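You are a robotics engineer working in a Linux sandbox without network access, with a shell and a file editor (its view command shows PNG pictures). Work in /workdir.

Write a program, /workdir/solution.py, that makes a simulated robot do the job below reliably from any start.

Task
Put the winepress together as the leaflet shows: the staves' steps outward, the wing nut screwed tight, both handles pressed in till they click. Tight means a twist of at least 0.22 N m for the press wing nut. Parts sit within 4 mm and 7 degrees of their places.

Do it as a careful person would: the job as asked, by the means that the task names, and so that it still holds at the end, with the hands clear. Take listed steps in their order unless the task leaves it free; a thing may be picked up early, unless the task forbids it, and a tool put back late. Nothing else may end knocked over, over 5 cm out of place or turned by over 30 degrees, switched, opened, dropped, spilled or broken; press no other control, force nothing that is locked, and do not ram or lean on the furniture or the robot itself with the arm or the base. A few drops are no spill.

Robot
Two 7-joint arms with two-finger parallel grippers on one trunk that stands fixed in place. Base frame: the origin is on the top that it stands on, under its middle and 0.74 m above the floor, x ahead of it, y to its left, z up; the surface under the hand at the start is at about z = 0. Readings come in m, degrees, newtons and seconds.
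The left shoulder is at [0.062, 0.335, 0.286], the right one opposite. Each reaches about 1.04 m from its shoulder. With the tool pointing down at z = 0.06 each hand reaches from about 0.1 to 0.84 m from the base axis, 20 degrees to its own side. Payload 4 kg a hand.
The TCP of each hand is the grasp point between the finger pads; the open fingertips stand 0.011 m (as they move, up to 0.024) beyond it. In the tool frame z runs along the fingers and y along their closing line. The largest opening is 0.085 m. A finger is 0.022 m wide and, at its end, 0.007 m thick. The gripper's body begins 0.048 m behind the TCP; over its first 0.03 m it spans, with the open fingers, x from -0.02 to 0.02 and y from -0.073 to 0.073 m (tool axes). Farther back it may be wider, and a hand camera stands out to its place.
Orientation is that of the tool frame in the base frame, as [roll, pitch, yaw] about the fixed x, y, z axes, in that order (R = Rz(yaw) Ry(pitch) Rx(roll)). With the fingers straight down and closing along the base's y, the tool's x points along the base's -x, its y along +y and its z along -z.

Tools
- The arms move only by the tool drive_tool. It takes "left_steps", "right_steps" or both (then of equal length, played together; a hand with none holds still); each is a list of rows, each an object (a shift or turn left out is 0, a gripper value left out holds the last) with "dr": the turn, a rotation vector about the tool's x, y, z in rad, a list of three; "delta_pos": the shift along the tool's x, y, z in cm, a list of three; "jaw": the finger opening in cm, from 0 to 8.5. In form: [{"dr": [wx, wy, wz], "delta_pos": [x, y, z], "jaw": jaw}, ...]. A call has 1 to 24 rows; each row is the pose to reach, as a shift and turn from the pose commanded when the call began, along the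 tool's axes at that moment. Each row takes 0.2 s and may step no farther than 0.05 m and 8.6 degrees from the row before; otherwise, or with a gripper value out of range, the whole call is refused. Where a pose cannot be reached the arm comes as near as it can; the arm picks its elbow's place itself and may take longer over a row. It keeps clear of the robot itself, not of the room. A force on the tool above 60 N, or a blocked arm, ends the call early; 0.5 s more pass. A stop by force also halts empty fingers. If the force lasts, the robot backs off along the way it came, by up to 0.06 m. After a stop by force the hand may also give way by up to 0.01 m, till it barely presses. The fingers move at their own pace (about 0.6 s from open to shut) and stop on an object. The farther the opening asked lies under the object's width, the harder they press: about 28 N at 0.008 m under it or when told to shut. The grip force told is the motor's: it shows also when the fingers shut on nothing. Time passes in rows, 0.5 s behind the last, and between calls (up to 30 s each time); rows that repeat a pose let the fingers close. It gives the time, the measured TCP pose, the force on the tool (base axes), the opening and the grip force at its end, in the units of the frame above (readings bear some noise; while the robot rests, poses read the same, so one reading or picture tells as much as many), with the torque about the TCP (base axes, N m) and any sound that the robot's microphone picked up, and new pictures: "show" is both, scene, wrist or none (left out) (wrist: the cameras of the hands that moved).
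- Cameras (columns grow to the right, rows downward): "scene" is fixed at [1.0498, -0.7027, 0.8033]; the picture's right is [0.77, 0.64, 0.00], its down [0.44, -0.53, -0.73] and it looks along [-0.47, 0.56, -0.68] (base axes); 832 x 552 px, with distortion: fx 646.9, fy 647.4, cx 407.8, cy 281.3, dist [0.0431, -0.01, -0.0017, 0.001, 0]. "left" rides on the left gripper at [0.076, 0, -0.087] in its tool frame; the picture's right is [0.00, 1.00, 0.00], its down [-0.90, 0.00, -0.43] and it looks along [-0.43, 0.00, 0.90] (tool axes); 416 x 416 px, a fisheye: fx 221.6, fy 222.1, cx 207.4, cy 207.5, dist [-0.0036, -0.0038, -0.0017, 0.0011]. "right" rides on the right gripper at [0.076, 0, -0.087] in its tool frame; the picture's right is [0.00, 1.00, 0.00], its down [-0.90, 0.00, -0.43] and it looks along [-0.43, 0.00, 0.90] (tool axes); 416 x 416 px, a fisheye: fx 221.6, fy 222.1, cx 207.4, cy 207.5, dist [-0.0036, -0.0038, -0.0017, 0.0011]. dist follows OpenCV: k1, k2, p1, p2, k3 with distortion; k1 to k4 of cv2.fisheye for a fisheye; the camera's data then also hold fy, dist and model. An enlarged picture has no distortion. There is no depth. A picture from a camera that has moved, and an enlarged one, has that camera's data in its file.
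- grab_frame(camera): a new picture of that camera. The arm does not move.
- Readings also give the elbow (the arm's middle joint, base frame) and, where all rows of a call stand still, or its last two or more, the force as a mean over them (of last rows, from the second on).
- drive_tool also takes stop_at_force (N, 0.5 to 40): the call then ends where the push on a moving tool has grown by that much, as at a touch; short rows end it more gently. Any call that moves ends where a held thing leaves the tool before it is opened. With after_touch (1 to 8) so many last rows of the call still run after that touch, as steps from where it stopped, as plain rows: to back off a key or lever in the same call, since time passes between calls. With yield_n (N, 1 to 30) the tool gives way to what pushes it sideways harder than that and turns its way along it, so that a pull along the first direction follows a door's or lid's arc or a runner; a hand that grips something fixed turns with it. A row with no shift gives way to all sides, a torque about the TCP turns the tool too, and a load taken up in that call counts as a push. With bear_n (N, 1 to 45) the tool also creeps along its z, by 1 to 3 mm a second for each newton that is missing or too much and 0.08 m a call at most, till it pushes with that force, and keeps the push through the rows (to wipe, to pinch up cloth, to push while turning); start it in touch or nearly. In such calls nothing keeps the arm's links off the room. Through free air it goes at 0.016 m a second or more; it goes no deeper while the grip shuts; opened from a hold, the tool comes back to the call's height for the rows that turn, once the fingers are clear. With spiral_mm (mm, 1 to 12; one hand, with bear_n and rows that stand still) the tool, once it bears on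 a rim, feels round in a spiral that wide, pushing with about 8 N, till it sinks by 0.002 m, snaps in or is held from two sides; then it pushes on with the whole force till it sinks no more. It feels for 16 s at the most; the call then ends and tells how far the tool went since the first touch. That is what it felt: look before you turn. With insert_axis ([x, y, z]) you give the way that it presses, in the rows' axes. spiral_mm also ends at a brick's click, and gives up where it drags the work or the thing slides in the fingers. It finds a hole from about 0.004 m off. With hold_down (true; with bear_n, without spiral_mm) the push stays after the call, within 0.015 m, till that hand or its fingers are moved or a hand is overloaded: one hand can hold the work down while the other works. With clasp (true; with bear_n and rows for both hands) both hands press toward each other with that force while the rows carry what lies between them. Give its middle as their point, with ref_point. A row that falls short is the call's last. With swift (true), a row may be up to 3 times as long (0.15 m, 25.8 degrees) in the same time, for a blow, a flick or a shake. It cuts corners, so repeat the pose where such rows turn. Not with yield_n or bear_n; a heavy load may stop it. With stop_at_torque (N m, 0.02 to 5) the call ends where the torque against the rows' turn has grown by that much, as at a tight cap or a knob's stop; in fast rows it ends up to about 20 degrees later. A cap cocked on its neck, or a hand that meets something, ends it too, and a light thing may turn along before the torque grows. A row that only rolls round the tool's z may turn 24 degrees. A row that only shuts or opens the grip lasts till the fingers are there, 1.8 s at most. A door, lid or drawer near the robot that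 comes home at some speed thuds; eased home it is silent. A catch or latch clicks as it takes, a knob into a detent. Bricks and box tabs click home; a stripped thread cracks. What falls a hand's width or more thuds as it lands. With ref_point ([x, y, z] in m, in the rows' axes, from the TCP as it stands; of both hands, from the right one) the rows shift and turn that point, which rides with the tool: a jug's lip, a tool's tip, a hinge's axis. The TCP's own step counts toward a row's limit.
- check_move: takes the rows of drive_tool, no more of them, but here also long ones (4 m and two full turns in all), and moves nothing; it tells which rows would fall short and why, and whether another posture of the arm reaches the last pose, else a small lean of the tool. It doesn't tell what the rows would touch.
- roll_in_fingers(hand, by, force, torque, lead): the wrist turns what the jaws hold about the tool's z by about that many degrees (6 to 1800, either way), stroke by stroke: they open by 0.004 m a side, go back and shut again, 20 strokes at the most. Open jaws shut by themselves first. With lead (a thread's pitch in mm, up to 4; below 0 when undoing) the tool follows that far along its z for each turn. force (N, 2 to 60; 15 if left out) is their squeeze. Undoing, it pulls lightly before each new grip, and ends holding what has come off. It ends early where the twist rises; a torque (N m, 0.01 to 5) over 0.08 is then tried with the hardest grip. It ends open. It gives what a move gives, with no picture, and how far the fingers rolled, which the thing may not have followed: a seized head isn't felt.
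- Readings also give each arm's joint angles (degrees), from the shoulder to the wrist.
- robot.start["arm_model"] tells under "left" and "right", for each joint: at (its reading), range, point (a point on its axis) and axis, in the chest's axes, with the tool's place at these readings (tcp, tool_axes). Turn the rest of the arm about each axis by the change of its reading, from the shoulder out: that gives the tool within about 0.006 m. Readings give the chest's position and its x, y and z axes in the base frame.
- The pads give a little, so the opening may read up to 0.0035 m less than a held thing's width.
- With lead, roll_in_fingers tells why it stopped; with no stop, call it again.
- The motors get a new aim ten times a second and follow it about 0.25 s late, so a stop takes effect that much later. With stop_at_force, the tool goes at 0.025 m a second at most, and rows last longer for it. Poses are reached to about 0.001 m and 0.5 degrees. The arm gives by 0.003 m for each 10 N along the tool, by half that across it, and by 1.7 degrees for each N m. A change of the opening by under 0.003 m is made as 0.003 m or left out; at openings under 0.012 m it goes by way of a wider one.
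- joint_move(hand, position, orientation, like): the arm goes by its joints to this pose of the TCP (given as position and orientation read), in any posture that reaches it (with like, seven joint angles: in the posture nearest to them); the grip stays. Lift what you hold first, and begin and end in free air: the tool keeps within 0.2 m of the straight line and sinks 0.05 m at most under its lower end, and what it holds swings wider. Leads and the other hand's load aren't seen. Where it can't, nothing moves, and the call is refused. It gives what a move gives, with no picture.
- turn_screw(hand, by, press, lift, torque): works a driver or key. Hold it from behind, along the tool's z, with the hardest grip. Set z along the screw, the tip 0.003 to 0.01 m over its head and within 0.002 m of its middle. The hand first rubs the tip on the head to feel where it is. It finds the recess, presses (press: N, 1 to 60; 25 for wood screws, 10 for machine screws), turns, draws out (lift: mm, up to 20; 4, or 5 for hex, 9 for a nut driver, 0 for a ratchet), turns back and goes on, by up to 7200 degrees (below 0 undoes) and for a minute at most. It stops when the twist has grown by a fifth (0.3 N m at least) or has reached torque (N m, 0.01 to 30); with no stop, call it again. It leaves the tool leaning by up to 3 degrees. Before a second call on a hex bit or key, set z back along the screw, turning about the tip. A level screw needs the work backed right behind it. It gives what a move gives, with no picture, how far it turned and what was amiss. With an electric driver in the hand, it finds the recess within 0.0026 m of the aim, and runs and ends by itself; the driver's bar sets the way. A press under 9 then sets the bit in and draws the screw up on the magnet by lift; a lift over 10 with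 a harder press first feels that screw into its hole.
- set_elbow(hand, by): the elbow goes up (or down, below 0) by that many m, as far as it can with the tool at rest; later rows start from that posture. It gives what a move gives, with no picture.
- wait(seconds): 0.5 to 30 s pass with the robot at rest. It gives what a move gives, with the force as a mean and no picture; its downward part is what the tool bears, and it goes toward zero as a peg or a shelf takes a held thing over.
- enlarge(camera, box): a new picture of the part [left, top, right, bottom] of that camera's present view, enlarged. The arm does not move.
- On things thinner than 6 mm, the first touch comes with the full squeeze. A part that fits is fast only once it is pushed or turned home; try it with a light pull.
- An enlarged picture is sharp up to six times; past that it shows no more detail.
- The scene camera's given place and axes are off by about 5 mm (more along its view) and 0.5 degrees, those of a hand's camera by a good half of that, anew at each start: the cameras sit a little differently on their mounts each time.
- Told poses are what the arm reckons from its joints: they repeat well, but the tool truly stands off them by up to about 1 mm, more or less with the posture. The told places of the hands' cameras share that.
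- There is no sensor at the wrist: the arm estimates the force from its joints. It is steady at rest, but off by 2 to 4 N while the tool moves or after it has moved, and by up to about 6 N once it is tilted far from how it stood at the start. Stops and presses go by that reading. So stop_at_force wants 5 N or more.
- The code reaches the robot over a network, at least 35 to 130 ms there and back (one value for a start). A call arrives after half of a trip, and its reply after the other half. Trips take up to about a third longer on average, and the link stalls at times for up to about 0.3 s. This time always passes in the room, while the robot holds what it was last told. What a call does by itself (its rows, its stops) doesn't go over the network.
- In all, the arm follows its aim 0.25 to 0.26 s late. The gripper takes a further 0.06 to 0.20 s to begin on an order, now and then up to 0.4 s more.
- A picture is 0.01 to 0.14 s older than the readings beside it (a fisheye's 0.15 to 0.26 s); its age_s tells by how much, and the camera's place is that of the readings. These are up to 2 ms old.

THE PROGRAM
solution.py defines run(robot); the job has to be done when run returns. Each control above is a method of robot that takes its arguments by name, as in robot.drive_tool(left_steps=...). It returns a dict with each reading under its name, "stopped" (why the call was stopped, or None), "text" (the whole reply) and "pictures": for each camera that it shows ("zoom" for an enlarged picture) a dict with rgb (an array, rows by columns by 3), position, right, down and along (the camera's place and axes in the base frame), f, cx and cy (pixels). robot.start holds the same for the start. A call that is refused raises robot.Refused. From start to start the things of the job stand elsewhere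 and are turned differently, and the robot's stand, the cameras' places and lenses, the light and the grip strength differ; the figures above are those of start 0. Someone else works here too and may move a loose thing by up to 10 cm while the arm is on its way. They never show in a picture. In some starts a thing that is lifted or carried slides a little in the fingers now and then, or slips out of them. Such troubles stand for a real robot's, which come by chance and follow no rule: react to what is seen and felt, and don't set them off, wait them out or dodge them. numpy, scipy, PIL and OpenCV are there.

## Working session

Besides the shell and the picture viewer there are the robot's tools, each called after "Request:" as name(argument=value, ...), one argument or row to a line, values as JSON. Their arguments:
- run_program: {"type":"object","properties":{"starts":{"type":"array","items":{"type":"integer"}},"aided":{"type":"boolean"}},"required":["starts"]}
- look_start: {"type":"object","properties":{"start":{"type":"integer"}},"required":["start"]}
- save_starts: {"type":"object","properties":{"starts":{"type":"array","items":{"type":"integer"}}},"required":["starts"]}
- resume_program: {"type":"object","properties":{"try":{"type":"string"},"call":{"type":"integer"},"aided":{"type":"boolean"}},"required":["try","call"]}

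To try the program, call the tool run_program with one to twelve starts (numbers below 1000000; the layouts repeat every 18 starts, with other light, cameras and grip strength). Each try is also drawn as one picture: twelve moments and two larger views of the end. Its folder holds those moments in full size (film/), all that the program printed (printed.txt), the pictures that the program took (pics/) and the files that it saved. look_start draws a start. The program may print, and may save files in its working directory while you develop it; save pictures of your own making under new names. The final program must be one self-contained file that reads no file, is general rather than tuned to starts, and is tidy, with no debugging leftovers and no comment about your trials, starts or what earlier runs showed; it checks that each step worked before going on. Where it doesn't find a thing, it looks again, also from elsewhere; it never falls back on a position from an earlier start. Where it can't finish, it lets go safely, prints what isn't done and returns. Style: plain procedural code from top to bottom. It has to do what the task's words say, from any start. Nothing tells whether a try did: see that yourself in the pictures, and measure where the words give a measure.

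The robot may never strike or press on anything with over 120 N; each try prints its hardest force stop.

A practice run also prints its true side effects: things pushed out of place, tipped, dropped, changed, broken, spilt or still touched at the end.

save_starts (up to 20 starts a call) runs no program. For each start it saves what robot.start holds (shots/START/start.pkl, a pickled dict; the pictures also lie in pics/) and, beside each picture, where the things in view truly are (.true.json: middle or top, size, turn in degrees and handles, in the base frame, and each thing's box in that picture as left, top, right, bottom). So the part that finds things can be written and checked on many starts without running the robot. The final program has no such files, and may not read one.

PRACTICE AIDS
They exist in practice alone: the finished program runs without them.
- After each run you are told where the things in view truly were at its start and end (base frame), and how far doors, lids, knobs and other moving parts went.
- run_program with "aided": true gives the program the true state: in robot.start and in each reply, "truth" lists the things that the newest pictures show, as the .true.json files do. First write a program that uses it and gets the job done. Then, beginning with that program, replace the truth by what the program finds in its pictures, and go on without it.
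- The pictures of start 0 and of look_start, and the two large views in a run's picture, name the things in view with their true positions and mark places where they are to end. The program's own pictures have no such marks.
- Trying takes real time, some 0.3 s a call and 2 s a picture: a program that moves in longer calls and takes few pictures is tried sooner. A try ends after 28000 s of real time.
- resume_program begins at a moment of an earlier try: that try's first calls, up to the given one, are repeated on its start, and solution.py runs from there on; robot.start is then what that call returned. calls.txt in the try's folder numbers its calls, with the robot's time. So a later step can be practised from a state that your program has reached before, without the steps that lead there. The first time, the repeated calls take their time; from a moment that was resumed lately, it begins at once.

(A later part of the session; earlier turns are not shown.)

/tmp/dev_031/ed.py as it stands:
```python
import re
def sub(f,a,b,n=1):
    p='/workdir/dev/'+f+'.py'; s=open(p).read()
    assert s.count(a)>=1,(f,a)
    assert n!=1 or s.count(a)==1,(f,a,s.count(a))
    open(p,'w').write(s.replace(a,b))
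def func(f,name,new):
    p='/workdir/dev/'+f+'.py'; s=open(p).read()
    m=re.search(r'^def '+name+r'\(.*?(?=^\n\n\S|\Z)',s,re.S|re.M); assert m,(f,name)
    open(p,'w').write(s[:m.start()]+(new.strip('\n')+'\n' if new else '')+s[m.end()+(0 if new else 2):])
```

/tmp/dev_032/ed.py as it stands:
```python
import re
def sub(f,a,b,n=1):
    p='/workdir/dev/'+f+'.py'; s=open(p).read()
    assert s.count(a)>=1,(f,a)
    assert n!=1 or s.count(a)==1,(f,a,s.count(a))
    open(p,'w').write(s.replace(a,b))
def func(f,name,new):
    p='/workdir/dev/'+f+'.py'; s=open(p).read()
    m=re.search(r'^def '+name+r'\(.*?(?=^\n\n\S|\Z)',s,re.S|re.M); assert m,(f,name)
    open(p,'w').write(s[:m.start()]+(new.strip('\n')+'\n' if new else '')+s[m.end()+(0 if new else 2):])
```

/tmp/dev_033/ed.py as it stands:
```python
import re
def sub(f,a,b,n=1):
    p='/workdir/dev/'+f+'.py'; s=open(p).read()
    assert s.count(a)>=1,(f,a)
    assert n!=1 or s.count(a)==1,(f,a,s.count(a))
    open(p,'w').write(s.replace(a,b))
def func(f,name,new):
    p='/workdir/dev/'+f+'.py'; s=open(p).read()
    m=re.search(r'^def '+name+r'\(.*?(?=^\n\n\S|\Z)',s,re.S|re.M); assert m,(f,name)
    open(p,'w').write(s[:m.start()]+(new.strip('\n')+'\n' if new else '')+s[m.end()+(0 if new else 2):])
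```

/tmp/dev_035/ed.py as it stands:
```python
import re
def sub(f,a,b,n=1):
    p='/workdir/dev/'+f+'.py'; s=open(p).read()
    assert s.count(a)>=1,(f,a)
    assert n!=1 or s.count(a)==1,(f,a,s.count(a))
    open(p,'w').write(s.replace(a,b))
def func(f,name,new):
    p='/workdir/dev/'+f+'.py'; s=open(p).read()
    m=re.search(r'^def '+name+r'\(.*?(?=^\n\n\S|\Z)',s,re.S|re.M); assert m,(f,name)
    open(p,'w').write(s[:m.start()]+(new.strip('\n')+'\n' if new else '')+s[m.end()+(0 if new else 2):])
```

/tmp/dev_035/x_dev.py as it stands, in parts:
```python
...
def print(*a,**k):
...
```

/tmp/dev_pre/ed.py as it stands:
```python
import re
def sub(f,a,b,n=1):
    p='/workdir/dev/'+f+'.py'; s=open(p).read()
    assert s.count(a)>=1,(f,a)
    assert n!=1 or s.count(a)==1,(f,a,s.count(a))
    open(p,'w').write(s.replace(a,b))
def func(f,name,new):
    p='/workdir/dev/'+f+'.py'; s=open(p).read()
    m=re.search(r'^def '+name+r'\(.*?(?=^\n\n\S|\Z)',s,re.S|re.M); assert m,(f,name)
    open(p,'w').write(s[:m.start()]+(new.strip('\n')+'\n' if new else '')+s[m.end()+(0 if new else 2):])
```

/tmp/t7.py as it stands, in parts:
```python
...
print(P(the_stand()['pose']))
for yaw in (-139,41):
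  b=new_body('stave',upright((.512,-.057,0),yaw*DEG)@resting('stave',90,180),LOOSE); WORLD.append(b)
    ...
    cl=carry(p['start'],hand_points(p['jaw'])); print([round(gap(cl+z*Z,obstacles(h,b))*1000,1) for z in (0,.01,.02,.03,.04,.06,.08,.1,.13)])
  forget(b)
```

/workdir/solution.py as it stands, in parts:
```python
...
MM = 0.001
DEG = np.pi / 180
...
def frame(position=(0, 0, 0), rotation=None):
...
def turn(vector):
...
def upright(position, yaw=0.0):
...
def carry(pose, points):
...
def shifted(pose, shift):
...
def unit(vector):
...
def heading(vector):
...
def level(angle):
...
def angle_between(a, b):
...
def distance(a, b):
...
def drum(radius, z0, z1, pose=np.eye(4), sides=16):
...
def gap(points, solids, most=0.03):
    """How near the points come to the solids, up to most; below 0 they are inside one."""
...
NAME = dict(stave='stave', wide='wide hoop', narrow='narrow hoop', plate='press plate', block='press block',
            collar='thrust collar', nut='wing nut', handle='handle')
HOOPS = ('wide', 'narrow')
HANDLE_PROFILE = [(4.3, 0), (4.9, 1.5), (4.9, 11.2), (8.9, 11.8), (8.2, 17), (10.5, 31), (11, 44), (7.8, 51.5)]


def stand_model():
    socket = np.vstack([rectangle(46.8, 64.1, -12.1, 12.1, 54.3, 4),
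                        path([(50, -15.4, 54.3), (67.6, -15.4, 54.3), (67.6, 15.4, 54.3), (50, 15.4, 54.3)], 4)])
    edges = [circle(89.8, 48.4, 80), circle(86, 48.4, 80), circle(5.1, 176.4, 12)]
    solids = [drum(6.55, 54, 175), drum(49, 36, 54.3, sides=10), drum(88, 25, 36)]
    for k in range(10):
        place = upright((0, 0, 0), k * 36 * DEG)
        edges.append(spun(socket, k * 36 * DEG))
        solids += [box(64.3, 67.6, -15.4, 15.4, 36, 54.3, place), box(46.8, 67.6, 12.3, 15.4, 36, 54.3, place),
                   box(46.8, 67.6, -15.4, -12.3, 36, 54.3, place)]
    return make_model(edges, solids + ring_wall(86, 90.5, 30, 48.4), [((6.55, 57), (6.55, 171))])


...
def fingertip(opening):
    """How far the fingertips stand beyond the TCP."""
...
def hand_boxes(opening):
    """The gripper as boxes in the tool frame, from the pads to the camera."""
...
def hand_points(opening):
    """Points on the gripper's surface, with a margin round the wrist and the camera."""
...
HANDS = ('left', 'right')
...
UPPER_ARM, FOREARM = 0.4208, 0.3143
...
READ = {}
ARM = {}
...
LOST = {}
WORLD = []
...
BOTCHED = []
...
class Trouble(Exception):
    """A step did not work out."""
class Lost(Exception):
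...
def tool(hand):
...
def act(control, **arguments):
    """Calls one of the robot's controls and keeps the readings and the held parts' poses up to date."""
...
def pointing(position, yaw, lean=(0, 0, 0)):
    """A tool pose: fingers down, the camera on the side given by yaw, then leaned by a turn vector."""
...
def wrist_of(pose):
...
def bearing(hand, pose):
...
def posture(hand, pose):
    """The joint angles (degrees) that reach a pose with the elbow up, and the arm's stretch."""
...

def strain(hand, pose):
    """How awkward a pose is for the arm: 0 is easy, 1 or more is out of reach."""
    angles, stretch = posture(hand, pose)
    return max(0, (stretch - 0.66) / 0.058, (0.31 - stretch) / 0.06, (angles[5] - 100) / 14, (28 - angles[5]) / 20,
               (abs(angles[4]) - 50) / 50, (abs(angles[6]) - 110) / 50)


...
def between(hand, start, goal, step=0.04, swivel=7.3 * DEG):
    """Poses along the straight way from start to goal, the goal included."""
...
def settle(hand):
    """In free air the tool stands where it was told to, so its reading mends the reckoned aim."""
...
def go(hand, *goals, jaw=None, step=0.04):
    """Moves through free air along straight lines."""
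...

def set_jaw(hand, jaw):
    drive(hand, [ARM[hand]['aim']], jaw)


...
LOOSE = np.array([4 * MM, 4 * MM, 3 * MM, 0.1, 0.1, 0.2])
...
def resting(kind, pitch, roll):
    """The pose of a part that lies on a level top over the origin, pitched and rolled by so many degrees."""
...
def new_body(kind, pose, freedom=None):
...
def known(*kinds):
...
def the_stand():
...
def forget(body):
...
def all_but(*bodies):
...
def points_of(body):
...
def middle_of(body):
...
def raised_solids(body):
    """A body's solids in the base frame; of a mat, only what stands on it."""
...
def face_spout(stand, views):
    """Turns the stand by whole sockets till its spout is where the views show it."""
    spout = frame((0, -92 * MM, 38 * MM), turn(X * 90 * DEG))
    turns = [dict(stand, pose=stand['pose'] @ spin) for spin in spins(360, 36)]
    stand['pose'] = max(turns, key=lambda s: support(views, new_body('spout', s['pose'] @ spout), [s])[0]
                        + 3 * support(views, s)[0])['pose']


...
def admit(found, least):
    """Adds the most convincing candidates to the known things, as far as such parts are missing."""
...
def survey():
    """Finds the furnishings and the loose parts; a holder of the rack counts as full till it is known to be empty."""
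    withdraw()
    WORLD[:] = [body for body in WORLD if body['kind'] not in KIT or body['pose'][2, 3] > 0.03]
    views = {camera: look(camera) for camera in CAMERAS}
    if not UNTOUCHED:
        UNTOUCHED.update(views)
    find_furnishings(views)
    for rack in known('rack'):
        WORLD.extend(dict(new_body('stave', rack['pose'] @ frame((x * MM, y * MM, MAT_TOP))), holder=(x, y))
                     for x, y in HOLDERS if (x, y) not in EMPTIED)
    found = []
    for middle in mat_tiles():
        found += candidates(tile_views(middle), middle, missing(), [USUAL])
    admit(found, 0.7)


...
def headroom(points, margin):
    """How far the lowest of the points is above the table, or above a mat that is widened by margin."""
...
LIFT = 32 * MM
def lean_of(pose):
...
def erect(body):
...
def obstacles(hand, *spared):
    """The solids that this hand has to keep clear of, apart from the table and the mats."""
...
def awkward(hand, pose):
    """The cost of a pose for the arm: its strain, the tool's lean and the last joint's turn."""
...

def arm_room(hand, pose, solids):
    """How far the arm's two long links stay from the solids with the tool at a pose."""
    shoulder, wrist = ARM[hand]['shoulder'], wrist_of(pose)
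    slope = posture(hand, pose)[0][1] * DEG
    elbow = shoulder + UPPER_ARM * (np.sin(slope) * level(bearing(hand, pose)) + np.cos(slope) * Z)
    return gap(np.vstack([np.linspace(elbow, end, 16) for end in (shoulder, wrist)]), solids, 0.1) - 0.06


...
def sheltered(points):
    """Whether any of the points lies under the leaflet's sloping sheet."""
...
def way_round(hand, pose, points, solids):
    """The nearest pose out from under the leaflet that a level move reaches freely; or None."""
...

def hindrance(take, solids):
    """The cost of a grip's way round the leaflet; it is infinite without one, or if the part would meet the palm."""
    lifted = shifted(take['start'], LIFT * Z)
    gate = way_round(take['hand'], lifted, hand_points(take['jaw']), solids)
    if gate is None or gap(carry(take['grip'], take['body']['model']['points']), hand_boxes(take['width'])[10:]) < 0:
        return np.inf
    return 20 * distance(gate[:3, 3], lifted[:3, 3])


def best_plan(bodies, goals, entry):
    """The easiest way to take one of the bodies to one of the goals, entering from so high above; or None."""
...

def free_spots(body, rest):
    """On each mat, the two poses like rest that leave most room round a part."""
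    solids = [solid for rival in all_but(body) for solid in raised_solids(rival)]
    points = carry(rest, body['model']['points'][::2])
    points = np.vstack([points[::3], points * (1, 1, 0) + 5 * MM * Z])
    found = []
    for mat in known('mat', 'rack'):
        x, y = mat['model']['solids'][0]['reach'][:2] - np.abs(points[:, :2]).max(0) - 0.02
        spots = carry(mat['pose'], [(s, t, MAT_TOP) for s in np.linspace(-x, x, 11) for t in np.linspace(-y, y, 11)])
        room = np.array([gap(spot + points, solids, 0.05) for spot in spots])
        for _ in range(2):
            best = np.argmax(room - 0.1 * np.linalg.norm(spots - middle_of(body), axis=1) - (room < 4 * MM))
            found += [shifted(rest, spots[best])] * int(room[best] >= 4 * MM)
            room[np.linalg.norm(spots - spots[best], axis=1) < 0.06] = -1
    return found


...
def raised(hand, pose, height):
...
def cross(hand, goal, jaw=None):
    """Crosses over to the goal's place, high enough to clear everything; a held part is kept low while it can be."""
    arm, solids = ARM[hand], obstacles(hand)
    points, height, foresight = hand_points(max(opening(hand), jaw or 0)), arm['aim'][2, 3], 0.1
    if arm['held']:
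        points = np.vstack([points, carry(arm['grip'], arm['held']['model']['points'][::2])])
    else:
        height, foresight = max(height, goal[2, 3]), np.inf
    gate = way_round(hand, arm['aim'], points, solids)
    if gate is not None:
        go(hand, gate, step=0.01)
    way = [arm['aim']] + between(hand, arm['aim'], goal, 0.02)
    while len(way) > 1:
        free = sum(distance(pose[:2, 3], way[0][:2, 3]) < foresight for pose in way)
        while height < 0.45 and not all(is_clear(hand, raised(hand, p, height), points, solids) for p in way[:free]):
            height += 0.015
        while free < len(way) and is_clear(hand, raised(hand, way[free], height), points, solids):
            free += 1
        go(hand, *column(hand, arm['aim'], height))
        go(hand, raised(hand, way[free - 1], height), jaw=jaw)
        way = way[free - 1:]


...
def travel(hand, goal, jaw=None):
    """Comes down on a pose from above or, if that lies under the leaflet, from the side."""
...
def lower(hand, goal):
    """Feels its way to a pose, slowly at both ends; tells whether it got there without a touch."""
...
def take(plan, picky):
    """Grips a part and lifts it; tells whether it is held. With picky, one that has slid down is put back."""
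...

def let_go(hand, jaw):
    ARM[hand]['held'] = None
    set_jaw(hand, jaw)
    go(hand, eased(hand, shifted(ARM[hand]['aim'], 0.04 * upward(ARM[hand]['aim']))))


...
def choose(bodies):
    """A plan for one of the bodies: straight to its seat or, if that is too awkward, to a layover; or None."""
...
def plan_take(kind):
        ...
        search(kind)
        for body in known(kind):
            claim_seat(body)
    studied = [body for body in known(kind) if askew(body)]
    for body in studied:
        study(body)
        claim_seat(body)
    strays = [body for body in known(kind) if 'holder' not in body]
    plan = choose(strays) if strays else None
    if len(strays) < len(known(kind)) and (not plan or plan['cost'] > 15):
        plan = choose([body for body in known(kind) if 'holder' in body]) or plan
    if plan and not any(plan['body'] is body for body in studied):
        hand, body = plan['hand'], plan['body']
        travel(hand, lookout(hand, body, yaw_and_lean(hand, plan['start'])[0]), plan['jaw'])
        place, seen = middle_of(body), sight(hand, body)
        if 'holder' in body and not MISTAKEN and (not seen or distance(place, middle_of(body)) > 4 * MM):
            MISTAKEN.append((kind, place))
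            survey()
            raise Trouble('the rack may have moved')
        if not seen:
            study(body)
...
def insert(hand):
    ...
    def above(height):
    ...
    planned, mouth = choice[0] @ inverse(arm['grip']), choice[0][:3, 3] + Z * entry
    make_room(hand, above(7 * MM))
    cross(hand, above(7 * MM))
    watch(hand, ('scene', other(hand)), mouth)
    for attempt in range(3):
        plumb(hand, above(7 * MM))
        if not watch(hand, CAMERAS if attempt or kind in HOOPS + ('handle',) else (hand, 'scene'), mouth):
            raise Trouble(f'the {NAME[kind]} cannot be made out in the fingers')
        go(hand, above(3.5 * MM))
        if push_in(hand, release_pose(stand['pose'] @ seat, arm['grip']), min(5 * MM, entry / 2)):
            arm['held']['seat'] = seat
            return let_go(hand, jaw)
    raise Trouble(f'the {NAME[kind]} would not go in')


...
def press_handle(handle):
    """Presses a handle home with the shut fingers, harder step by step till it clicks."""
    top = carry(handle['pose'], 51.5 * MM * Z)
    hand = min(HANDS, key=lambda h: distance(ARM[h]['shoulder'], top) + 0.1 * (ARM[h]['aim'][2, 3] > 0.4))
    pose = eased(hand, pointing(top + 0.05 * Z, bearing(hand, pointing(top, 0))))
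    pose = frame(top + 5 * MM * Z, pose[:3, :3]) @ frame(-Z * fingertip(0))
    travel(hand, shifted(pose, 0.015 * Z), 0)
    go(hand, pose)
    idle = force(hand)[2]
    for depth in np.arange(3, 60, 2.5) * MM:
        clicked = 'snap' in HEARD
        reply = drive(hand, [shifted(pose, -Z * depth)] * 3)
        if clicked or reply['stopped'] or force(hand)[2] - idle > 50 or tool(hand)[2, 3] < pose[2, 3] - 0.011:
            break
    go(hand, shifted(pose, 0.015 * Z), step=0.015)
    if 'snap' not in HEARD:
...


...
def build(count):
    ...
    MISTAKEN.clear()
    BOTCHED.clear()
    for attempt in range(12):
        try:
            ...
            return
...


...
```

```bash
cd /workdir/dev; cat > /tmp/e1.py <<'EOF'
exec(open('/workdir/dev/ed.py').read())
# spout as an obstacle
sub('c_parts',"HOOPS = ('wide', 'narrow')\n","HOOPS = ('wide', 'narrow')\nSPOUT = frame((0, -92 * MM, 38 * MM), turn(X * 90 * DEG))\n")
sub('c_parts',"drum(49, 36, 54.3, sides=10), drum(88, 25, 36)]","drum(49, 36, 54.3, sides=10), drum(88, 25, 36), drum(5.3, -4, 14, SPOUT)]")
sub('f_find',"""    spout = frame((0, -92 * MM, 38 * MM), turn(X * 90 * DEG))
""","")
sub('f_find',"s['pose'] @ spout)","s['pose'] @ SPOUT)")
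sub('f_find',"    admit(found, 0.7)\n","    admit([body for body in found if body['merit'] > 0.95 or body['kind'] not in LOST], 0.7)\n")
# elbow
sub('e_arm','''def set_jaw(hand, jaw):''','''def arrive(hand, pose):
    """Goes to a pose from which the tool is to come down on something."""
    go(hand, pose)
    if distance(tool(hand)[:3, 3], pose[:3, 3]) > 5 * MM:
        raise Trouble(f'the {hand} arm falls short')


def lift_elbow(hand):
    """Brings the elbow up again if it has swung far to one side, since all moves are planned with it up."""
    shoulder = ARM[hand]['shoulder']
    span = wrist_of(tool(hand)) - shoulder
    swung = angle_between(np.cross(span, Z), np.cross(span, READ[hand + '_elbow'] - shoulder))
    if swung > (60 if ARM[hand]['held'] else 35) * DEG:
        act('set_elbow', hand=hand, by=float(posed_elbow(hand, tool(hand))[2] - READ[hand + '_elbow'][2]))
        settle(hand)


def set_jaw(hand, jaw):''')
sub('e_arm','''def strain(hand, pose):''','''def posed_elbow(hand, pose):
    slope = posture(hand, pose)[0][1] * DEG
    return ARM[hand]['shoulder'] + UPPER_ARM * (np.sin(slope) * level(bearing(hand, pose)) + np.cos(slope) * Z)


def strain(hand, pose):''')
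func('g_plan','arm_room','''def arm_room(hand, pose, solids):
    """How far the arm's two long links stay from the solids with the tool at a pose."""
    elbow, ends = posed_elbow(hand, pose), (ARM[hand]['shoulder'], wrist_of(pose))
    return gap(np.vstack([np.linspace(elbow, end, 16) for end in ends]), solids, 0.1) - 0.06
''')
sub('g_plan',"""        way = way[free - 1:]
""","""        lift_elbow(hand)
        way = way[free - 1:]
    if arm['held']:
        arrive(hand, raised(hand, goal, height))
""")
func('g_plan','hindrance','''def hindrance(take, solids):
    """The cost of a grip's way round the leaflet; infinite without a free way down, or if the part meets the palm."""
    lifted, points = shifted(take['start'], LIFT * Z), hand_points(take['jaw'])
    gate = way_round(take['hand'], lifted, points, solids)
    if gate is None or gap(carry(take['grip'], take['body']['model']['points']), hand_boxes(take['width'])[10:]) < 0:
        return np.inf
    if any(gap(carry(gate, points) + Z * height, solids, 0.0) < -3 * MM for height in (0.01, 0.04)):
        return np.inf
    return 20 * distance(gate[:3, 3], lifted[:3, 3])
''')
sub('g_plan','''def free_spots(body, rest):''','''def free_slides(body):
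    """The level shifts that take a part farther from the stand without its meeting anything or leaving the table."""
    points, outward = points_of(body), (middle_of(body) - the_stand()['pose'][:3, 3]) * (1, 1, 0)
    solids = [solid for rival in all_but(body) for solid in raised_solids(rival)]
    brink = max(points_of(thing)[:, 0].max() for thing in known('stand', 'mat', 'rack') + [body])
    axis = body['pose'][:3, 0 if erect(body) else 2]
    for angle in np.arange(0, 360, 90 if body['kind'] in ('stave', 'handle', 'nut') else 30) * DEG:
        for length in (0.035, 0.05, 0.065, 0.08):
            shift = length * level(heading(axis) + angle)
            if (gap(points + shift, solids) < -2 * MM or (points + shift)[:, 0].max() > brink
                    or headroom(points + shift, 0.0) < min(0, headroom(points, 0.0)) - 3 * MM):
                break
            gain = np.linalg.norm(outward + shift) - np.linalg.norm(outward)
            if gain > 4 * MM:
                yield shift, gain


def best_shove(body):
    """The best push with the shut fingers that gets a part away from the stand: hand, tool poses, shift; or None."""
    middle, cloud, options = middle_of(body), hand_points(0.0), []
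    sideways = np.cross(Z, unit((middle - the_stand()['pose'][:3, 3]) * (1, 1, 0)))
    for shift, gain in free_slides(body):
        way = unit(shift)
        rear = (middle + way * ((points_of(body) - middle) @ way).min()) * (1, 1, 0)
        for lean in np.arange(0, 50, 12) * DEG:
            for yaw in heading(way) + np.arange(0, 360, 45) * DEG:
                pose = pointing(rear, yaw, lean * sideways) @ frame(-Z * fingertip(0))
                tips = carry(pose, cloud)
                tips = tips[tips[:, 2] < tips[:, 2].min() + 0.02]
                pose = shifted(pose, -way * ((tips - rear) @ way).max())
                ends = [shifted(pose, -8 * MM * way), shifted(pose, shift)]
                rise = 3 * MM - min(headroom(carry(end, cloud), 2 * MM) for end in ends)
                ends = [shifted(end, Z * rise) for end in ends]
                if tips[:, 2].min() + rise < points_of(body)[:, 2].max() - 4 * MM:
                    options += [(max(awkward(hand, end) for end in ends) - 80 * gain, hand, ends, shift)
                                for hand in HANDS]
    solids = {hand: obstacles(hand, body) for hand in HANDS}
    for cost, hand, (first, last), shift in sorted(options, key=lambda option: option[0]):
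        way = between(hand, first, last, 0.015) + [shifted(first, Z * height) for height in (0, 0.02, 0.05, 0.08)]
        if cost < np.inf and all(gap(carry(pose, cloud), solids[hand], arm_room(hand, pose, solids[hand])) > 1.5 * MM
                                 and not sheltered(carry(pose, cloud)) for pose in way):
            return hand, first, last, shift
    return None


def free_spots(body, rest):''')
sub('h_task','''def let_go(hand, jaw):''','''def shove(body):
    """Pushes a part that lies on the table close by the stand into the open; tells whether there was a way to."""
    middle = middle_of(body)
    push = middle[2] < 0.04 and distance(middle[:2], the_stand()['pose'][:2, 3]) < 0.14 and best_shove(body)
    if push:
        hand, first, last, shift = push
        travel(hand, shifted(first, 0.025 * Z), 0)
        if lower(hand, first):
            lower(hand, last)
            body['pose'] = shifted(body['pose'], shift + (tool(hand) - last)[:3, 3] * (1, 1, 0))
            LOST[body['kind']] = middle_of(body)
        go(hand, first, shifted(first, 0.04 * Z), step=0.015)
    return bool(push)


def let_go(hand, jaw):''')
sub('h_task',"""    plan = choose(strays) if strays else None
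""","""    plan = choose(strays) if strays else None
    if (not plan or plan['crowding'] > 1 or BOTCHED) and any(shove(body) for body in strays):
        BOTCHED.clear()
        raise Trouble(f'the {NAME[kind]} lay too close to the stand')
""")
sub('h_task',"        go(hand, above(3.5 * MM))\n","        arrive(hand, above(3.5 * MM))\n")
sub('h_task',"""0.015 * Z), 0)
    go(hand, pose)
""","""0.015 * Z), 0)
    arrive(hand, pose)
""")
sub('h_task',"for attempt in range(12):","for attempt in range(15):")
EOF
python3 /tmp/e1.py; cd /workdir; dev/mk final; awk 'length>120' solution.py; cd runs; cat >> /tmp/t7.py <<'EOF'
RNG=np.random.RandomState(0); c=the_stand()['pose'][:3,3]
for k in range(14):
  a=k*.45; r=RNG.uniform(.09,.108)
  b=new_body('stave',upright(c+r*level(a),a+np.pi/2+RNG.uniform(-.3,.3))@resting('stave',90,180),LOOSE); WORLD.append(b)
  t=time.time(); s=best_shove(b)
  print(round(a/DEG),round(r*1000),round(time.time()-t,1),len(list(free_slides(b))),s and (s[0],round(lean_of(s[1])/DEG),s[3]*1000,round(strain(s[0],s[1]),2)))
  forget(b)
EOF
sed -i 's/^for yaw in (-139,41):/for yaw in (-139,):/; s/^  forget(b)$/  print(best_shove(b) is not None); forget(b)/' /tmp/t7.py; python3 /tmp/t7.py | grep -v -E "^(True|False)$"
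```

```text
2405 lines
[433.23   8.43   0.  ] [ 0.    0.   87.27]
[-0.75 -0.66  0.  ] [ 0.51 -0.06  0.01] 0.007999999999999991
16.756024599075317
right [540.92 -31.86  32.01] [162.46  60.74 -21.39] lean 14.999999999999995 cost 18.719469106097133 6.839107939290038 0.03 0.024
[np.float64(-1.6), np.float64(-1.7), np.float64(-1.6), np.float64(-1.4), np.float64(1.9), np.float64(8.7), np.float64(12.7), np.float64(23.6), 30.0]
0 100 2.2 10 ('left', 24, array([  6.44, -49.58,   0.  ]), 0)
26 101 1.3 7 ('left', 24, array([ 36.72, -71.07,   0.  ]), 0)
52 98 0.5 4 ('left', 24, array([ 66.77, -44.06,   0.  ]), 0)
77 98 0.5 6 ('left', 24, array([79.99,  1.14,  0.  ]), np.float64(0.14))
103 107 1.0 4 ('right', 12, array([-34.56,  -5.55,   0.  ]), np.float64(0.15))
129 104 0.4 2 None
155 100 0.5 2 None
180 91 1.2 5 None
206 90 0.4 2 None
232 104 0.8 4 None
258 108 0.9 6 ('left', 12, array([-49.97,   1.64,   0.  ]), 0)
284 98 0.9 9 ('right', 24, array([-73.5 , -31.59,   0.  ]), 0)
309 92 1.9 11 ('right', 36, array([-57.35, -55.78,   0.  ]), 0)
335 93 3.1 10 ('right', 36, array([10.77, 64.1 ,  0.  ]), 0)
```

```bash
cd /workdir/dev; ls; cat mk; wc -l *.py; cat z_drop.py; cat z_res.py
```

```text
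a_geom.py
an.py
b_shapes.py
ba.py
base.py
big.pkl
build.py
c_parts.py
cal0.pkl
cal1.pkl
cals.pkl
d_fit.py
e_arm.py
ed.py
f_find.py
g_plan.py
h_task.py
lib.py
m1.py
m2.py
m3.py
meas.py
mk
mont.py
rect.py
s1.pkl
s2.pkl
s3.pkl
s4.pkl
s5.pkl
s6.pkl
s7.pkl
slides
sm
world0.pkl
world1.pkl
world10.pkl
world11.pkl
world13.pkl
world14.pkl
world16.pkl
world17.pkl
world2.pkl
world3.pkl
world4.pkl
world5.pkl
world6.pkl
world7.pkl
world8.pkl
world9.pkl
x1.py
x10.py
x11.py
x12.py
x2.py
x3.py
x4.py
x5.py
x6.py
x7.py
x8.py
x9.py
x_dev.py
y_log.py
z_drop.py
z_drop_old.py
z_res.py
#!/bin/bash
cd /workdir
if [ "$1" = final ]; then python3 dev/build.py a_geom b_shapes c_parts d_fit e_arm f_find g_plan h_task
else python3 dev/build.py a_geom b_shapes c_parts d_fit e_arm f_find g_plan h_task x_dev y_log $EXTRA
[ -n "$1" ] && echo "RESUME='/workdir/runs/$1.pkl'" >> solution.py; fi
python3 -m pyflakes solution.py 2>/dev/null | head; true
    90 a_geom.py
    11 an.py
   138 b_shapes.py
    38 ba.py
    40 base.py
     5 build.py
   156 c_parts.py
   204 d_fit.py
   286 e_arm.py
    10 ed.py
   602 f_find.py
   368 g_plan.py
   561 h_task.py
    36 lib.py
    22 m1.py
    20 m2.py
    37 m3.py
   112 meas.py
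    13 mont.py
    19 rect.py
    16 x1.py
    42 x10.py
    15 x11.py
    34 x12.py
    24 x2.py
    22 x3.py
    26 x4.py
    22 x5.py
    21 x6.py
    17 x7.py
    24 x8.py
    22 x9.py
    32 x_dev.py
    96 y_log.py
    72 z_drop.py
    41 z_drop_old.py
    12 z_res.py
  3306 total


RNG=np.random.RandomState(); LEFT=[None]; SNAP=[]
OVER={}; WAY={int(k) for k in RNG.permutation(9)[:1]}
OVER[int(RNG.choice([10,10,11,11]))]=RNG.uniform(0,.015)
if RNG.rand()<.5: OVER[12]=RNG.uniform(0,.04)
WAY.add(int(RNG.choice([12,13,14,15,16,17,18])))
TURN={int(RNG.choice([17,18]))} if RNG.rand()<.4 else set(); LEAF=set()
def _in(name):
    f=sys._getframe(1)
    while f:
        if f.f_code.co_name==name: return True
        f=f.f_back
def _drop(hand,poses,i):
    arm=ARM[hand]; k=len(FITTED); part=(poses+poses[-1:]*2)[:i+3]; rows=rows_to(hand,part); rows[i]['jaw']=min(8.5,100*arm['width']+.6)
    lost=arm['held']; act('drive_tool',**{hand+'_steps':rows}); arm['aim']=tool(hand); arm['held']=None
    forget(lost); LOST[lost['kind']]=middle_of(lost); print('DROP',k,lost['kind'],_tag(),middle_of(lost)*1000,'low',round(points_of(lost)[:,2].min()*1000),'r',round(distance(middle_of(lost)[:2],the_stand()['pose'][:2,3])*1000))
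    SNAP.append(k)
    raise Trouble('dropped on purpose')
_go0=go
def go(hand,*goals,jaw=None,step=0.04):
    arm=ARM[hand]; k=len(FITTED)
    if arm['held'] and goals and (k in WAY and _in('cross') or k in OVER and _in('insert')):
        poses,start=[],arm['aim']
        for g in goals: poses+=between(hand,start,g,min(step,.02)); start=g
        prev=arm['aim']
        if LEFT[0] is None: LEFT[0]=RNG.uniform(0.015,0.2)
        for i,p in enumerate(poses[:21]):
            LEFT[0]-=distance(p[:3,3],prev[:3,3]); prev=p
            if k in WAY and LEFT[0]<0: WAY.discard(k); _drop(hand,poses,i)
            r=distance((p@arm['grip'])[:2,3],the_stand()['pose'][:2,3])
            if k in OVER and r<OVER[k]+(.058 if k<10 else .003): del OVER[k]; _drop(hand,poses,i)
    return _go0(hand,*goals,jaw=jaw,step=step)
_fp0=find_press
def find_press():
    v=_fp0()
    if SNAP:
        m=LOST[ORDER[len(FITTED)]]*(1,1,0); w=tile_views(m+.05*Z)
        cv2.imwrite(f'drop{SNAP.pop():02d}.jpg',np.hstack([cv2.resize(np.clip(x['image'],0,255).astype('u1')[...,::-1],(416,416)) for x in w]))
    return v
_pi0=push_in
def push_in(hand,end,slack):
    r=_pi0(hand,end,slack); k=len(FITTED)
    if r and k in TURN:
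        TURN.clear(); c=the_stand()['pose'][:3,3]; p=ARM[hand]['held']['pose'][:3,3]; a=RNG.uniform(8,20)*DEG; A=ARM[hand]['aim']
        drive(hand,[shifted(A,turn(Z*s)@(p-c)-(p-c)) for s in list(np.linspace(0,a,10))+[a,a-4*DEG,a-4*DEG]]); print('TURNED',k,round(a/DEG),_tag(),force(hand))
    return r
_ins0=insert
def insert(hand):
    k=len(FITTED); arm=ARM[hand]
    if k in LEAF and known('leaflet'):
        LEAF.clear(); L=known('leaflet')[0]['pose']; side=1 if hand=='left' else -1; body=arm['held']
        for _ in range(200):
            spot=carry(L,(RNG.uniform(-.13,-.02),side*RNG.uniform(.225,.25),0)); goal=shifted(upright((0,0,0),RNG.uniform(0,6.28))@resting('handle',84,0),spot+.005*Z)
            end=goal@inverse(arm['grip'])
            if awkward(hand,end)<9 and crowding(hand,end,arm['width'],obstacles(hand))[0]<.5 and way_round(hand,shifted(end,.02*Z),hand_points(.04),obstacles(hand)) is not None:
                travel(hand,shifted(end,.02*Z)); go(hand,end); arm['held']=None; set_jaw(hand,arm['width']+.006); go(hand,shifted(end,.02*Z))
                forget(body); LOST['handle']=middle_of(body); print('LEAF',k,carry(inverse(L),spot)*1000,_tag()); SNAP.append(k)
                raise Trouble('laid by the leaflet')
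    return _ins0(hand)
def _limit(name):
    f=globals()[name]
    def g(*a):
        if time.time()-T0>LIMIT: raise Lost('test time is up')
        return f(*a)
    globals()[name]=g
LIMIT=5400
for n in('add_part','search_tiles','plan_take'): _limit(n)
_build0=build
def build(count):
    LEFT[0]=None
    _build0(count)

import resource
_b1=build; ONCE=[1]
def build(count):
    if ONCE:
        ONCE.clear(); kind=ORDER[len(FITTED)]
        for h in HANDS: ARM[h]['aim']=tool(h)
        forget(known(kind)[0]); LOST[kind]=the_stand()['pose'][:3,3]+.19*Z
        review_press()
    if count>UPTO: raise Lost('enough')
    _b1(count); print('rss',resource.getrusage(0).ru_maxrss//1024)
UPTO=13
```

```bash
cd /workdir/dev; cat e_arm.py
```

```text
# ---------------------------------------------------------------- arms

HANDS = ('left', 'right')
CAMERAS = HANDS + ('scene',)
UPPER_ARM, FOREARM = 0.4208, 0.3143
DOWN = np.diag([1.0, -1.0, -1.0])
LINK = {}
READ = {}
ARM = {}
LENS = {}
TINT = {}
UNTOUCHED = {}
LOST = {}
WORLD = []
FITTED = []
MISTAKEN = []
BOTCHED = []
EMPTIED = set()
HEARD = set()


class Trouble(Exception):
    """A step did not work out."""


class Lost(Exception):
    """The job cannot be finished."""


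def other(hand):
    return HANDS[1 - HANDS.index(hand)]


def hand_for(point):
    return 'left' if point[1] > 0 else 'right'


def tool(hand):
    angles = READ[hand + '_orientation']
    return frame(READ[hand + '_position'], Rotation.from_euler('xyz', angles, degrees=True).as_matrix())


def opening(hand):
    return READ[hand + '_opening']


def force(hand):
    return np.array(READ[hand + '_force'], float)


def act(control, **arguments):
    """Calls one of the robot's controls and keeps the readings and the held parts' poses up to date."""
    try:
        reply = getattr(LINK['robot'], control)(**arguments)
    except LINK['robot'].Refused as refusal:
        raise Trouble(f'{control} was refused: {refusal}') from refusal
    READ.update(reply)
    for line_of_text in reply['text'].splitlines():
        if line_of_text.startswith('heard'):
            HEARD.update(re.findall('[a-z]+', line_of_text))
    for hand in HANDS:
        if ARM[hand]['held']:
            ARM[hand]['held']['pose'] = tool(hand) @ ARM[hand]['grip']
    return reply


def connect(robot):
    for store in (LINK, READ, TINT, UNTOUCHED, LOST, WORLD, FITTED, MISTAKEN, BOTCHED, EMPTIED, HEARD):
        store.clear()
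    LINK['robot'] = robot
    READ.update(robot.start)
    reset_mounts()
    for camera, picture in robot.start['pictures'].items():
        LENS[camera] = make_view(picture, camera)
    for hand in HANDS:
        shoulder = np.array(robot.start['arm_model'][hand]['point'][1]) + READ['chest position']
        ARM[hand] = dict(aim=tool(hand), held=None, grip=None, shoulder=shoulder,
                         eye=inverse(tool(hand)) @ LENS[hand]['told'])


def pointing(position, yaw, lean=(0, 0, 0)):
    """A tool pose: fingers down, the camera on the side given by yaw, then leaned by a turn vector."""
    return frame(position, turn(lean) @ turn(Z * yaw) @ DOWN)


def wrist_of(pose):
    return pose[:3, 3] - 0.3095 * pose[:3, 2]


def bearing(hand, pose):
    return heading(wrist_of(pose) - ARM[hand]['shoulder'])


def yaw_and_lean(hand, pose):
    """The inverse of pointing, with the yaw that lies within the last joint's range."""
    lean = swing(-Z, pose[:3, 2])
    ahead = bearing(hand, pose)
    return ahead + wrap(heading(lean.T @ pose[:3, 0]) - ahead), turn_vector(lean)


def posture(hand, pose):
    """The joint angles (degrees) that reach a pose with the elbow up, and the arm's stretch."""
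    span = wrist_of(pose) - ARM[hand]['shoulder']
    stretch, upper, fore = np.linalg.norm(span), UPPER_ARM, FOREARM
    elbow = np.arccos(np.clip((stretch ** 2 - upper ** 2 - fore ** 2) / (2 * upper * fore), -1, 1))
    shoulder = angle_between(span, Z) - np.arctan2(fore * np.sin(elbow), upper + fore * np.cos(elbow))
    local = (turn(Z * heading(span)) @ turn(Y * (shoulder + elbow))).T @ pose[:3, :3]
    twist, bend = heading(local[:, 2]), angle_between(local[:, 2], Z)
    roll = wrap(heading((turn(Z * twist) @ turn(Y * bend)).T @ local[:, 0]) - np.pi)
    side = np.sign(ARM[hand]['shoulder'][1])
    return np.array([-side * heading(span), shoulder, 0, elbow, side * twist, bend, side * roll]) / DEG, stretch


def posed_elbow(hand, pose):
    slope = posture(hand, pose)[0][1] * DEG
    return ARM[hand]['shoulder'] + UPPER_ARM * (np.sin(slope) * level(bearing(hand, pose)) + np.cos(slope) * Z)


def strain(hand, pose):
    """How awkward a pose is for the arm: 0 is easy, 1 or more is out of reach."""
    angles, stretch = posture(hand, pose)
    return max(0, (stretch - 0.66) / 0.058, (0.31 - stretch) / 0.06, (angles[5] - 100) / 14, (28 - angles[5]) / 20,
               (abs(angles[4]) - 50) / 50, (abs(angles[6]) - 110) / 50)


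def eased(hand, pose):
    """The pose, with the tool leaned away from the shoulder or toward it as far as the arm needs to reach it."""
    axis = DEG * level(bearing(hand, pose) - np.pi / 2)
    for _ in range(40):
        stretch = distance(wrist_of(pose), ARM[hand]['shoulder'])
        if 0.255 < stretch < 0.72:
            break
        pose = frame(pose[:3, 3], turn(axis * np.sign(stretch - 0.5)) @ pose[:3, :3])
    return pose


def between(hand, start, goal, step=0.04, swivel=7.3 * DEG):
    """Poses along the straight way from start to goal, the goal included."""
    (yaw0, lean0), (yaw1, lean1) = yaw_and_lean(hand, start), yaw_and_lean(hand, goal)
    angle = abs(yaw1 - yaw0) + distance(lean0, lean1)
    count = int(max(1, np.ceil(distance(start[:3, 3], goal[:3, 3]) / step), np.ceil(angle / swivel)))
    return [pointing(start[:3, 3] + s * (goal[:3, 3] - start[:3, 3]), yaw0 + s * (yaw1 - yaw0),
                     lean0 + s * (lean1 - lean0)) for s in np.arange(1, count + 1) / count]


def rows_to(hand, poses):
    steps = [inverse(ARM[hand]['aim']) @ pose for pose in poses]
    return [dict(delta_pos=(100 * s[:3, 3]).tolist(), dr=turn_vector(s).tolist()) for s in steps]


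def drive(hand, poses, jaw=None, **options):
    """Drives through the poses, in as many calls as it takes; gives the last reply."""
    arm = ARM[hand]
    while True:
        batch, poses = poses[:24], poses[24:]
        rows = rows_to(hand, batch)
        if jaw is not None:
            rows[0]['jaw'] = float(np.clip(100 * jaw, 0, 8.5))
        reply = act('drive_tool', **{hand + '_steps': rows}, **options)
        arm['aim'] = tool(hand) if reply['stopped'] or 'bear_n' in options else batch[-1]
        if arm['held'] and (opening(hand) < arm['width'] - 5 * MM or 'left the tool' in str(reply['stopped'])):
            lost, arm['held'] = arm['held'], None
            forget(lost)
            LOST[lost['kind']] = middle_of(lost)
            set_jaw(hand, arm['width'] + 6 * MM)
            raise Trouble(f'the {NAME[lost["kind"]]} slipped out of the fingers')
        if reply['stopped'] or not poses:
            return reply


def settle(hand):
    """In free air the tool stands where it was told to, so its reading mends the reckoned aim."""
    miss = inverse(ARM[hand]['aim']) @ tool(hand)
    far = np.linalg.norm(miss[:3, 3]) > 1.5 * MM or np.linalg.norm(turn_vector(miss)) > 0.8 * DEG
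    share = 1.0 if far else 0.3
    ARM[hand]['aim'] = ARM[hand]['aim'] @ frame(share * miss[:3, 3], turn(share * turn_vector(miss)))


def go(hand, *goals, jaw=None, step=0.04):
    """Moves through free air along straight lines."""
    poses, start = [], ARM[hand]['aim']
    if jaw is None and all(np.allclose(goal, start, atol=0.2 * MM) for goal in goals):
        return
    for goal in goals:
        poses += between(hand, start, goal, step)
        start = goal
    reply = drive(hand, poses + poses[-1:], jaw)
    settle(hand)
    if reply['stopped']:
        raise Trouble(f'the {hand} arm was stopped: {reply["stopped"]}')


def arrive(hand, pose):
    """Goes to a pose from which the tool is to come down on something."""
    go(hand, pose)
    if distance(tool(hand)[:3, 3], pose[:3, 3]) > 5 * MM:
        raise Trouble(f'the {hand} arm falls short')


def lift_elbow(hand):
    """Brings the elbow up again if it has swung far to one side, since all moves are planned with it up."""
    shoulder = ARM[hand]['shoulder']
    span = wrist_of(tool(hand)) - shoulder
    swung = angle_between(np.cross(span, Z), np.cross(span, READ[hand + '_elbow'] - shoulder))
    if swung > (60 if ARM[hand]['held'] else 35) * DEG:
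        act('set_elbow', hand=hand, by=float(posed_elbow(hand, tool(hand))[2] - READ[hand + '_elbow'][2]))
        settle(hand)


def set_jaw(hand, jaw):
    drive(hand, [ARM[hand]['aim']], jaw)


def swing_to(hand, pose):
    """Goes to a pose high over the table by the joints, into the elbow-up posture."""
    angles = Rotation.from_matrix(pose[:3, :3]).as_euler('xyz', degrees=True)
    act('joint_move', hand=hand, position=pose[:3, 3].tolist(), orientation=angles.tolist(),
        like=posture(hand, pose)[0].tolist())
    ARM[hand]['aim'] = tool(hand)


def home(hand):
    return pointing((0.46, np.sign(ARM[hand]['shoulder'][1]) * 0.32, 0.41), 0)


def aside(hand):
    """Where a hand waits while the other one works on its side of the table."""
    side = np.sign(ARM[hand]['shoulder'][1])
    return pointing((0.33, side * 0.6, 0.41), side * 45 * DEG)


def rise():
    """Takes both hands from wherever they start up and over to their homes."""
    for hand in HANDS:
        drive(hand, [shifted(tool(hand), Z * share * (0.42 - tool(hand)[2, 3])) for share in np.arange(1, 6) / 5])
    for hand in HANDS:
        swing_to(hand, home(hand))


# ---------------------------------------------------------------- looking

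def eye_of(camera, pose=None):
    """A camera's told pose, now or with its hand at the given pose."""
    if camera == 'scene':
        return LENS[camera]['told']
    return (tool(camera) if pose is None else pose) @ ARM[camera]['eye']


def aiming(hand, target, yaw, tilt, away):
    """The tool pose from which the hand's camera has the target in the middle of its picture."""
    pose = pointing((0, 0, 0), yaw, tilt * level(yaw + np.pi / 2))
    return shifted(pose, target - carry(eye_of(hand, pose), Z * away))


def robot_solids(camera):
    solids = []
    for hand in HANDS:
        boxes = hand_boxes(opening(hand))
        solids += placed(boxes[:11] if hand == camera else boxes, tool(hand))
        joints = [ARM[hand]['shoulder'], np.array(READ[hand + '_elbow']), wrist_of(tool(hand))]
        for a, b in zip(joints[:-1], joints[1:]):
            solids.append(drum(50, -40, distance(a, b) / MM + 40, frame(a, swing(Z, b - a)), 8))
    return solids


def look(camera, points=None, margin=10 * MM):
    """A new view: the camera's whole picture, or the part around the points, enlarged."""
    if points is None:
        picture = act('grab_frame', camera=camera)['pictures'][camera]
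        return make_view(picture, camera, robot_solids(camera))
    lens = dict(LENS[camera], told=eye_of(camera))
    around = np.vstack([np.atleast_2d(points) + s * margin * axis for axis in lens['told'][:3, :2].T for s in (1, -1)])
    uv, size = project(lens, around), np.array(lens['image'].shape[1::-1])
    low, high = np.clip(uv.min(0), 0, size), np.clip(uv.max(0), 0, size)
    half = np.minimum(max((high - low).max() / 2, 30), size / 2)
    middle = np.clip((low + high) / 2, half, size - half)
    corners = [int(value) for value in np.r_[middle - half, middle + half]]
    picture = act('enlarge', camera=camera, box=corners)['pictures']['zoom']
    return make_view(picture, camera, robot_solids(camera))


def extent(body):
    """Points that span a body, in the base frame."""
    return carry(body['pose'], body['model']['edges'][::3, :3])
```

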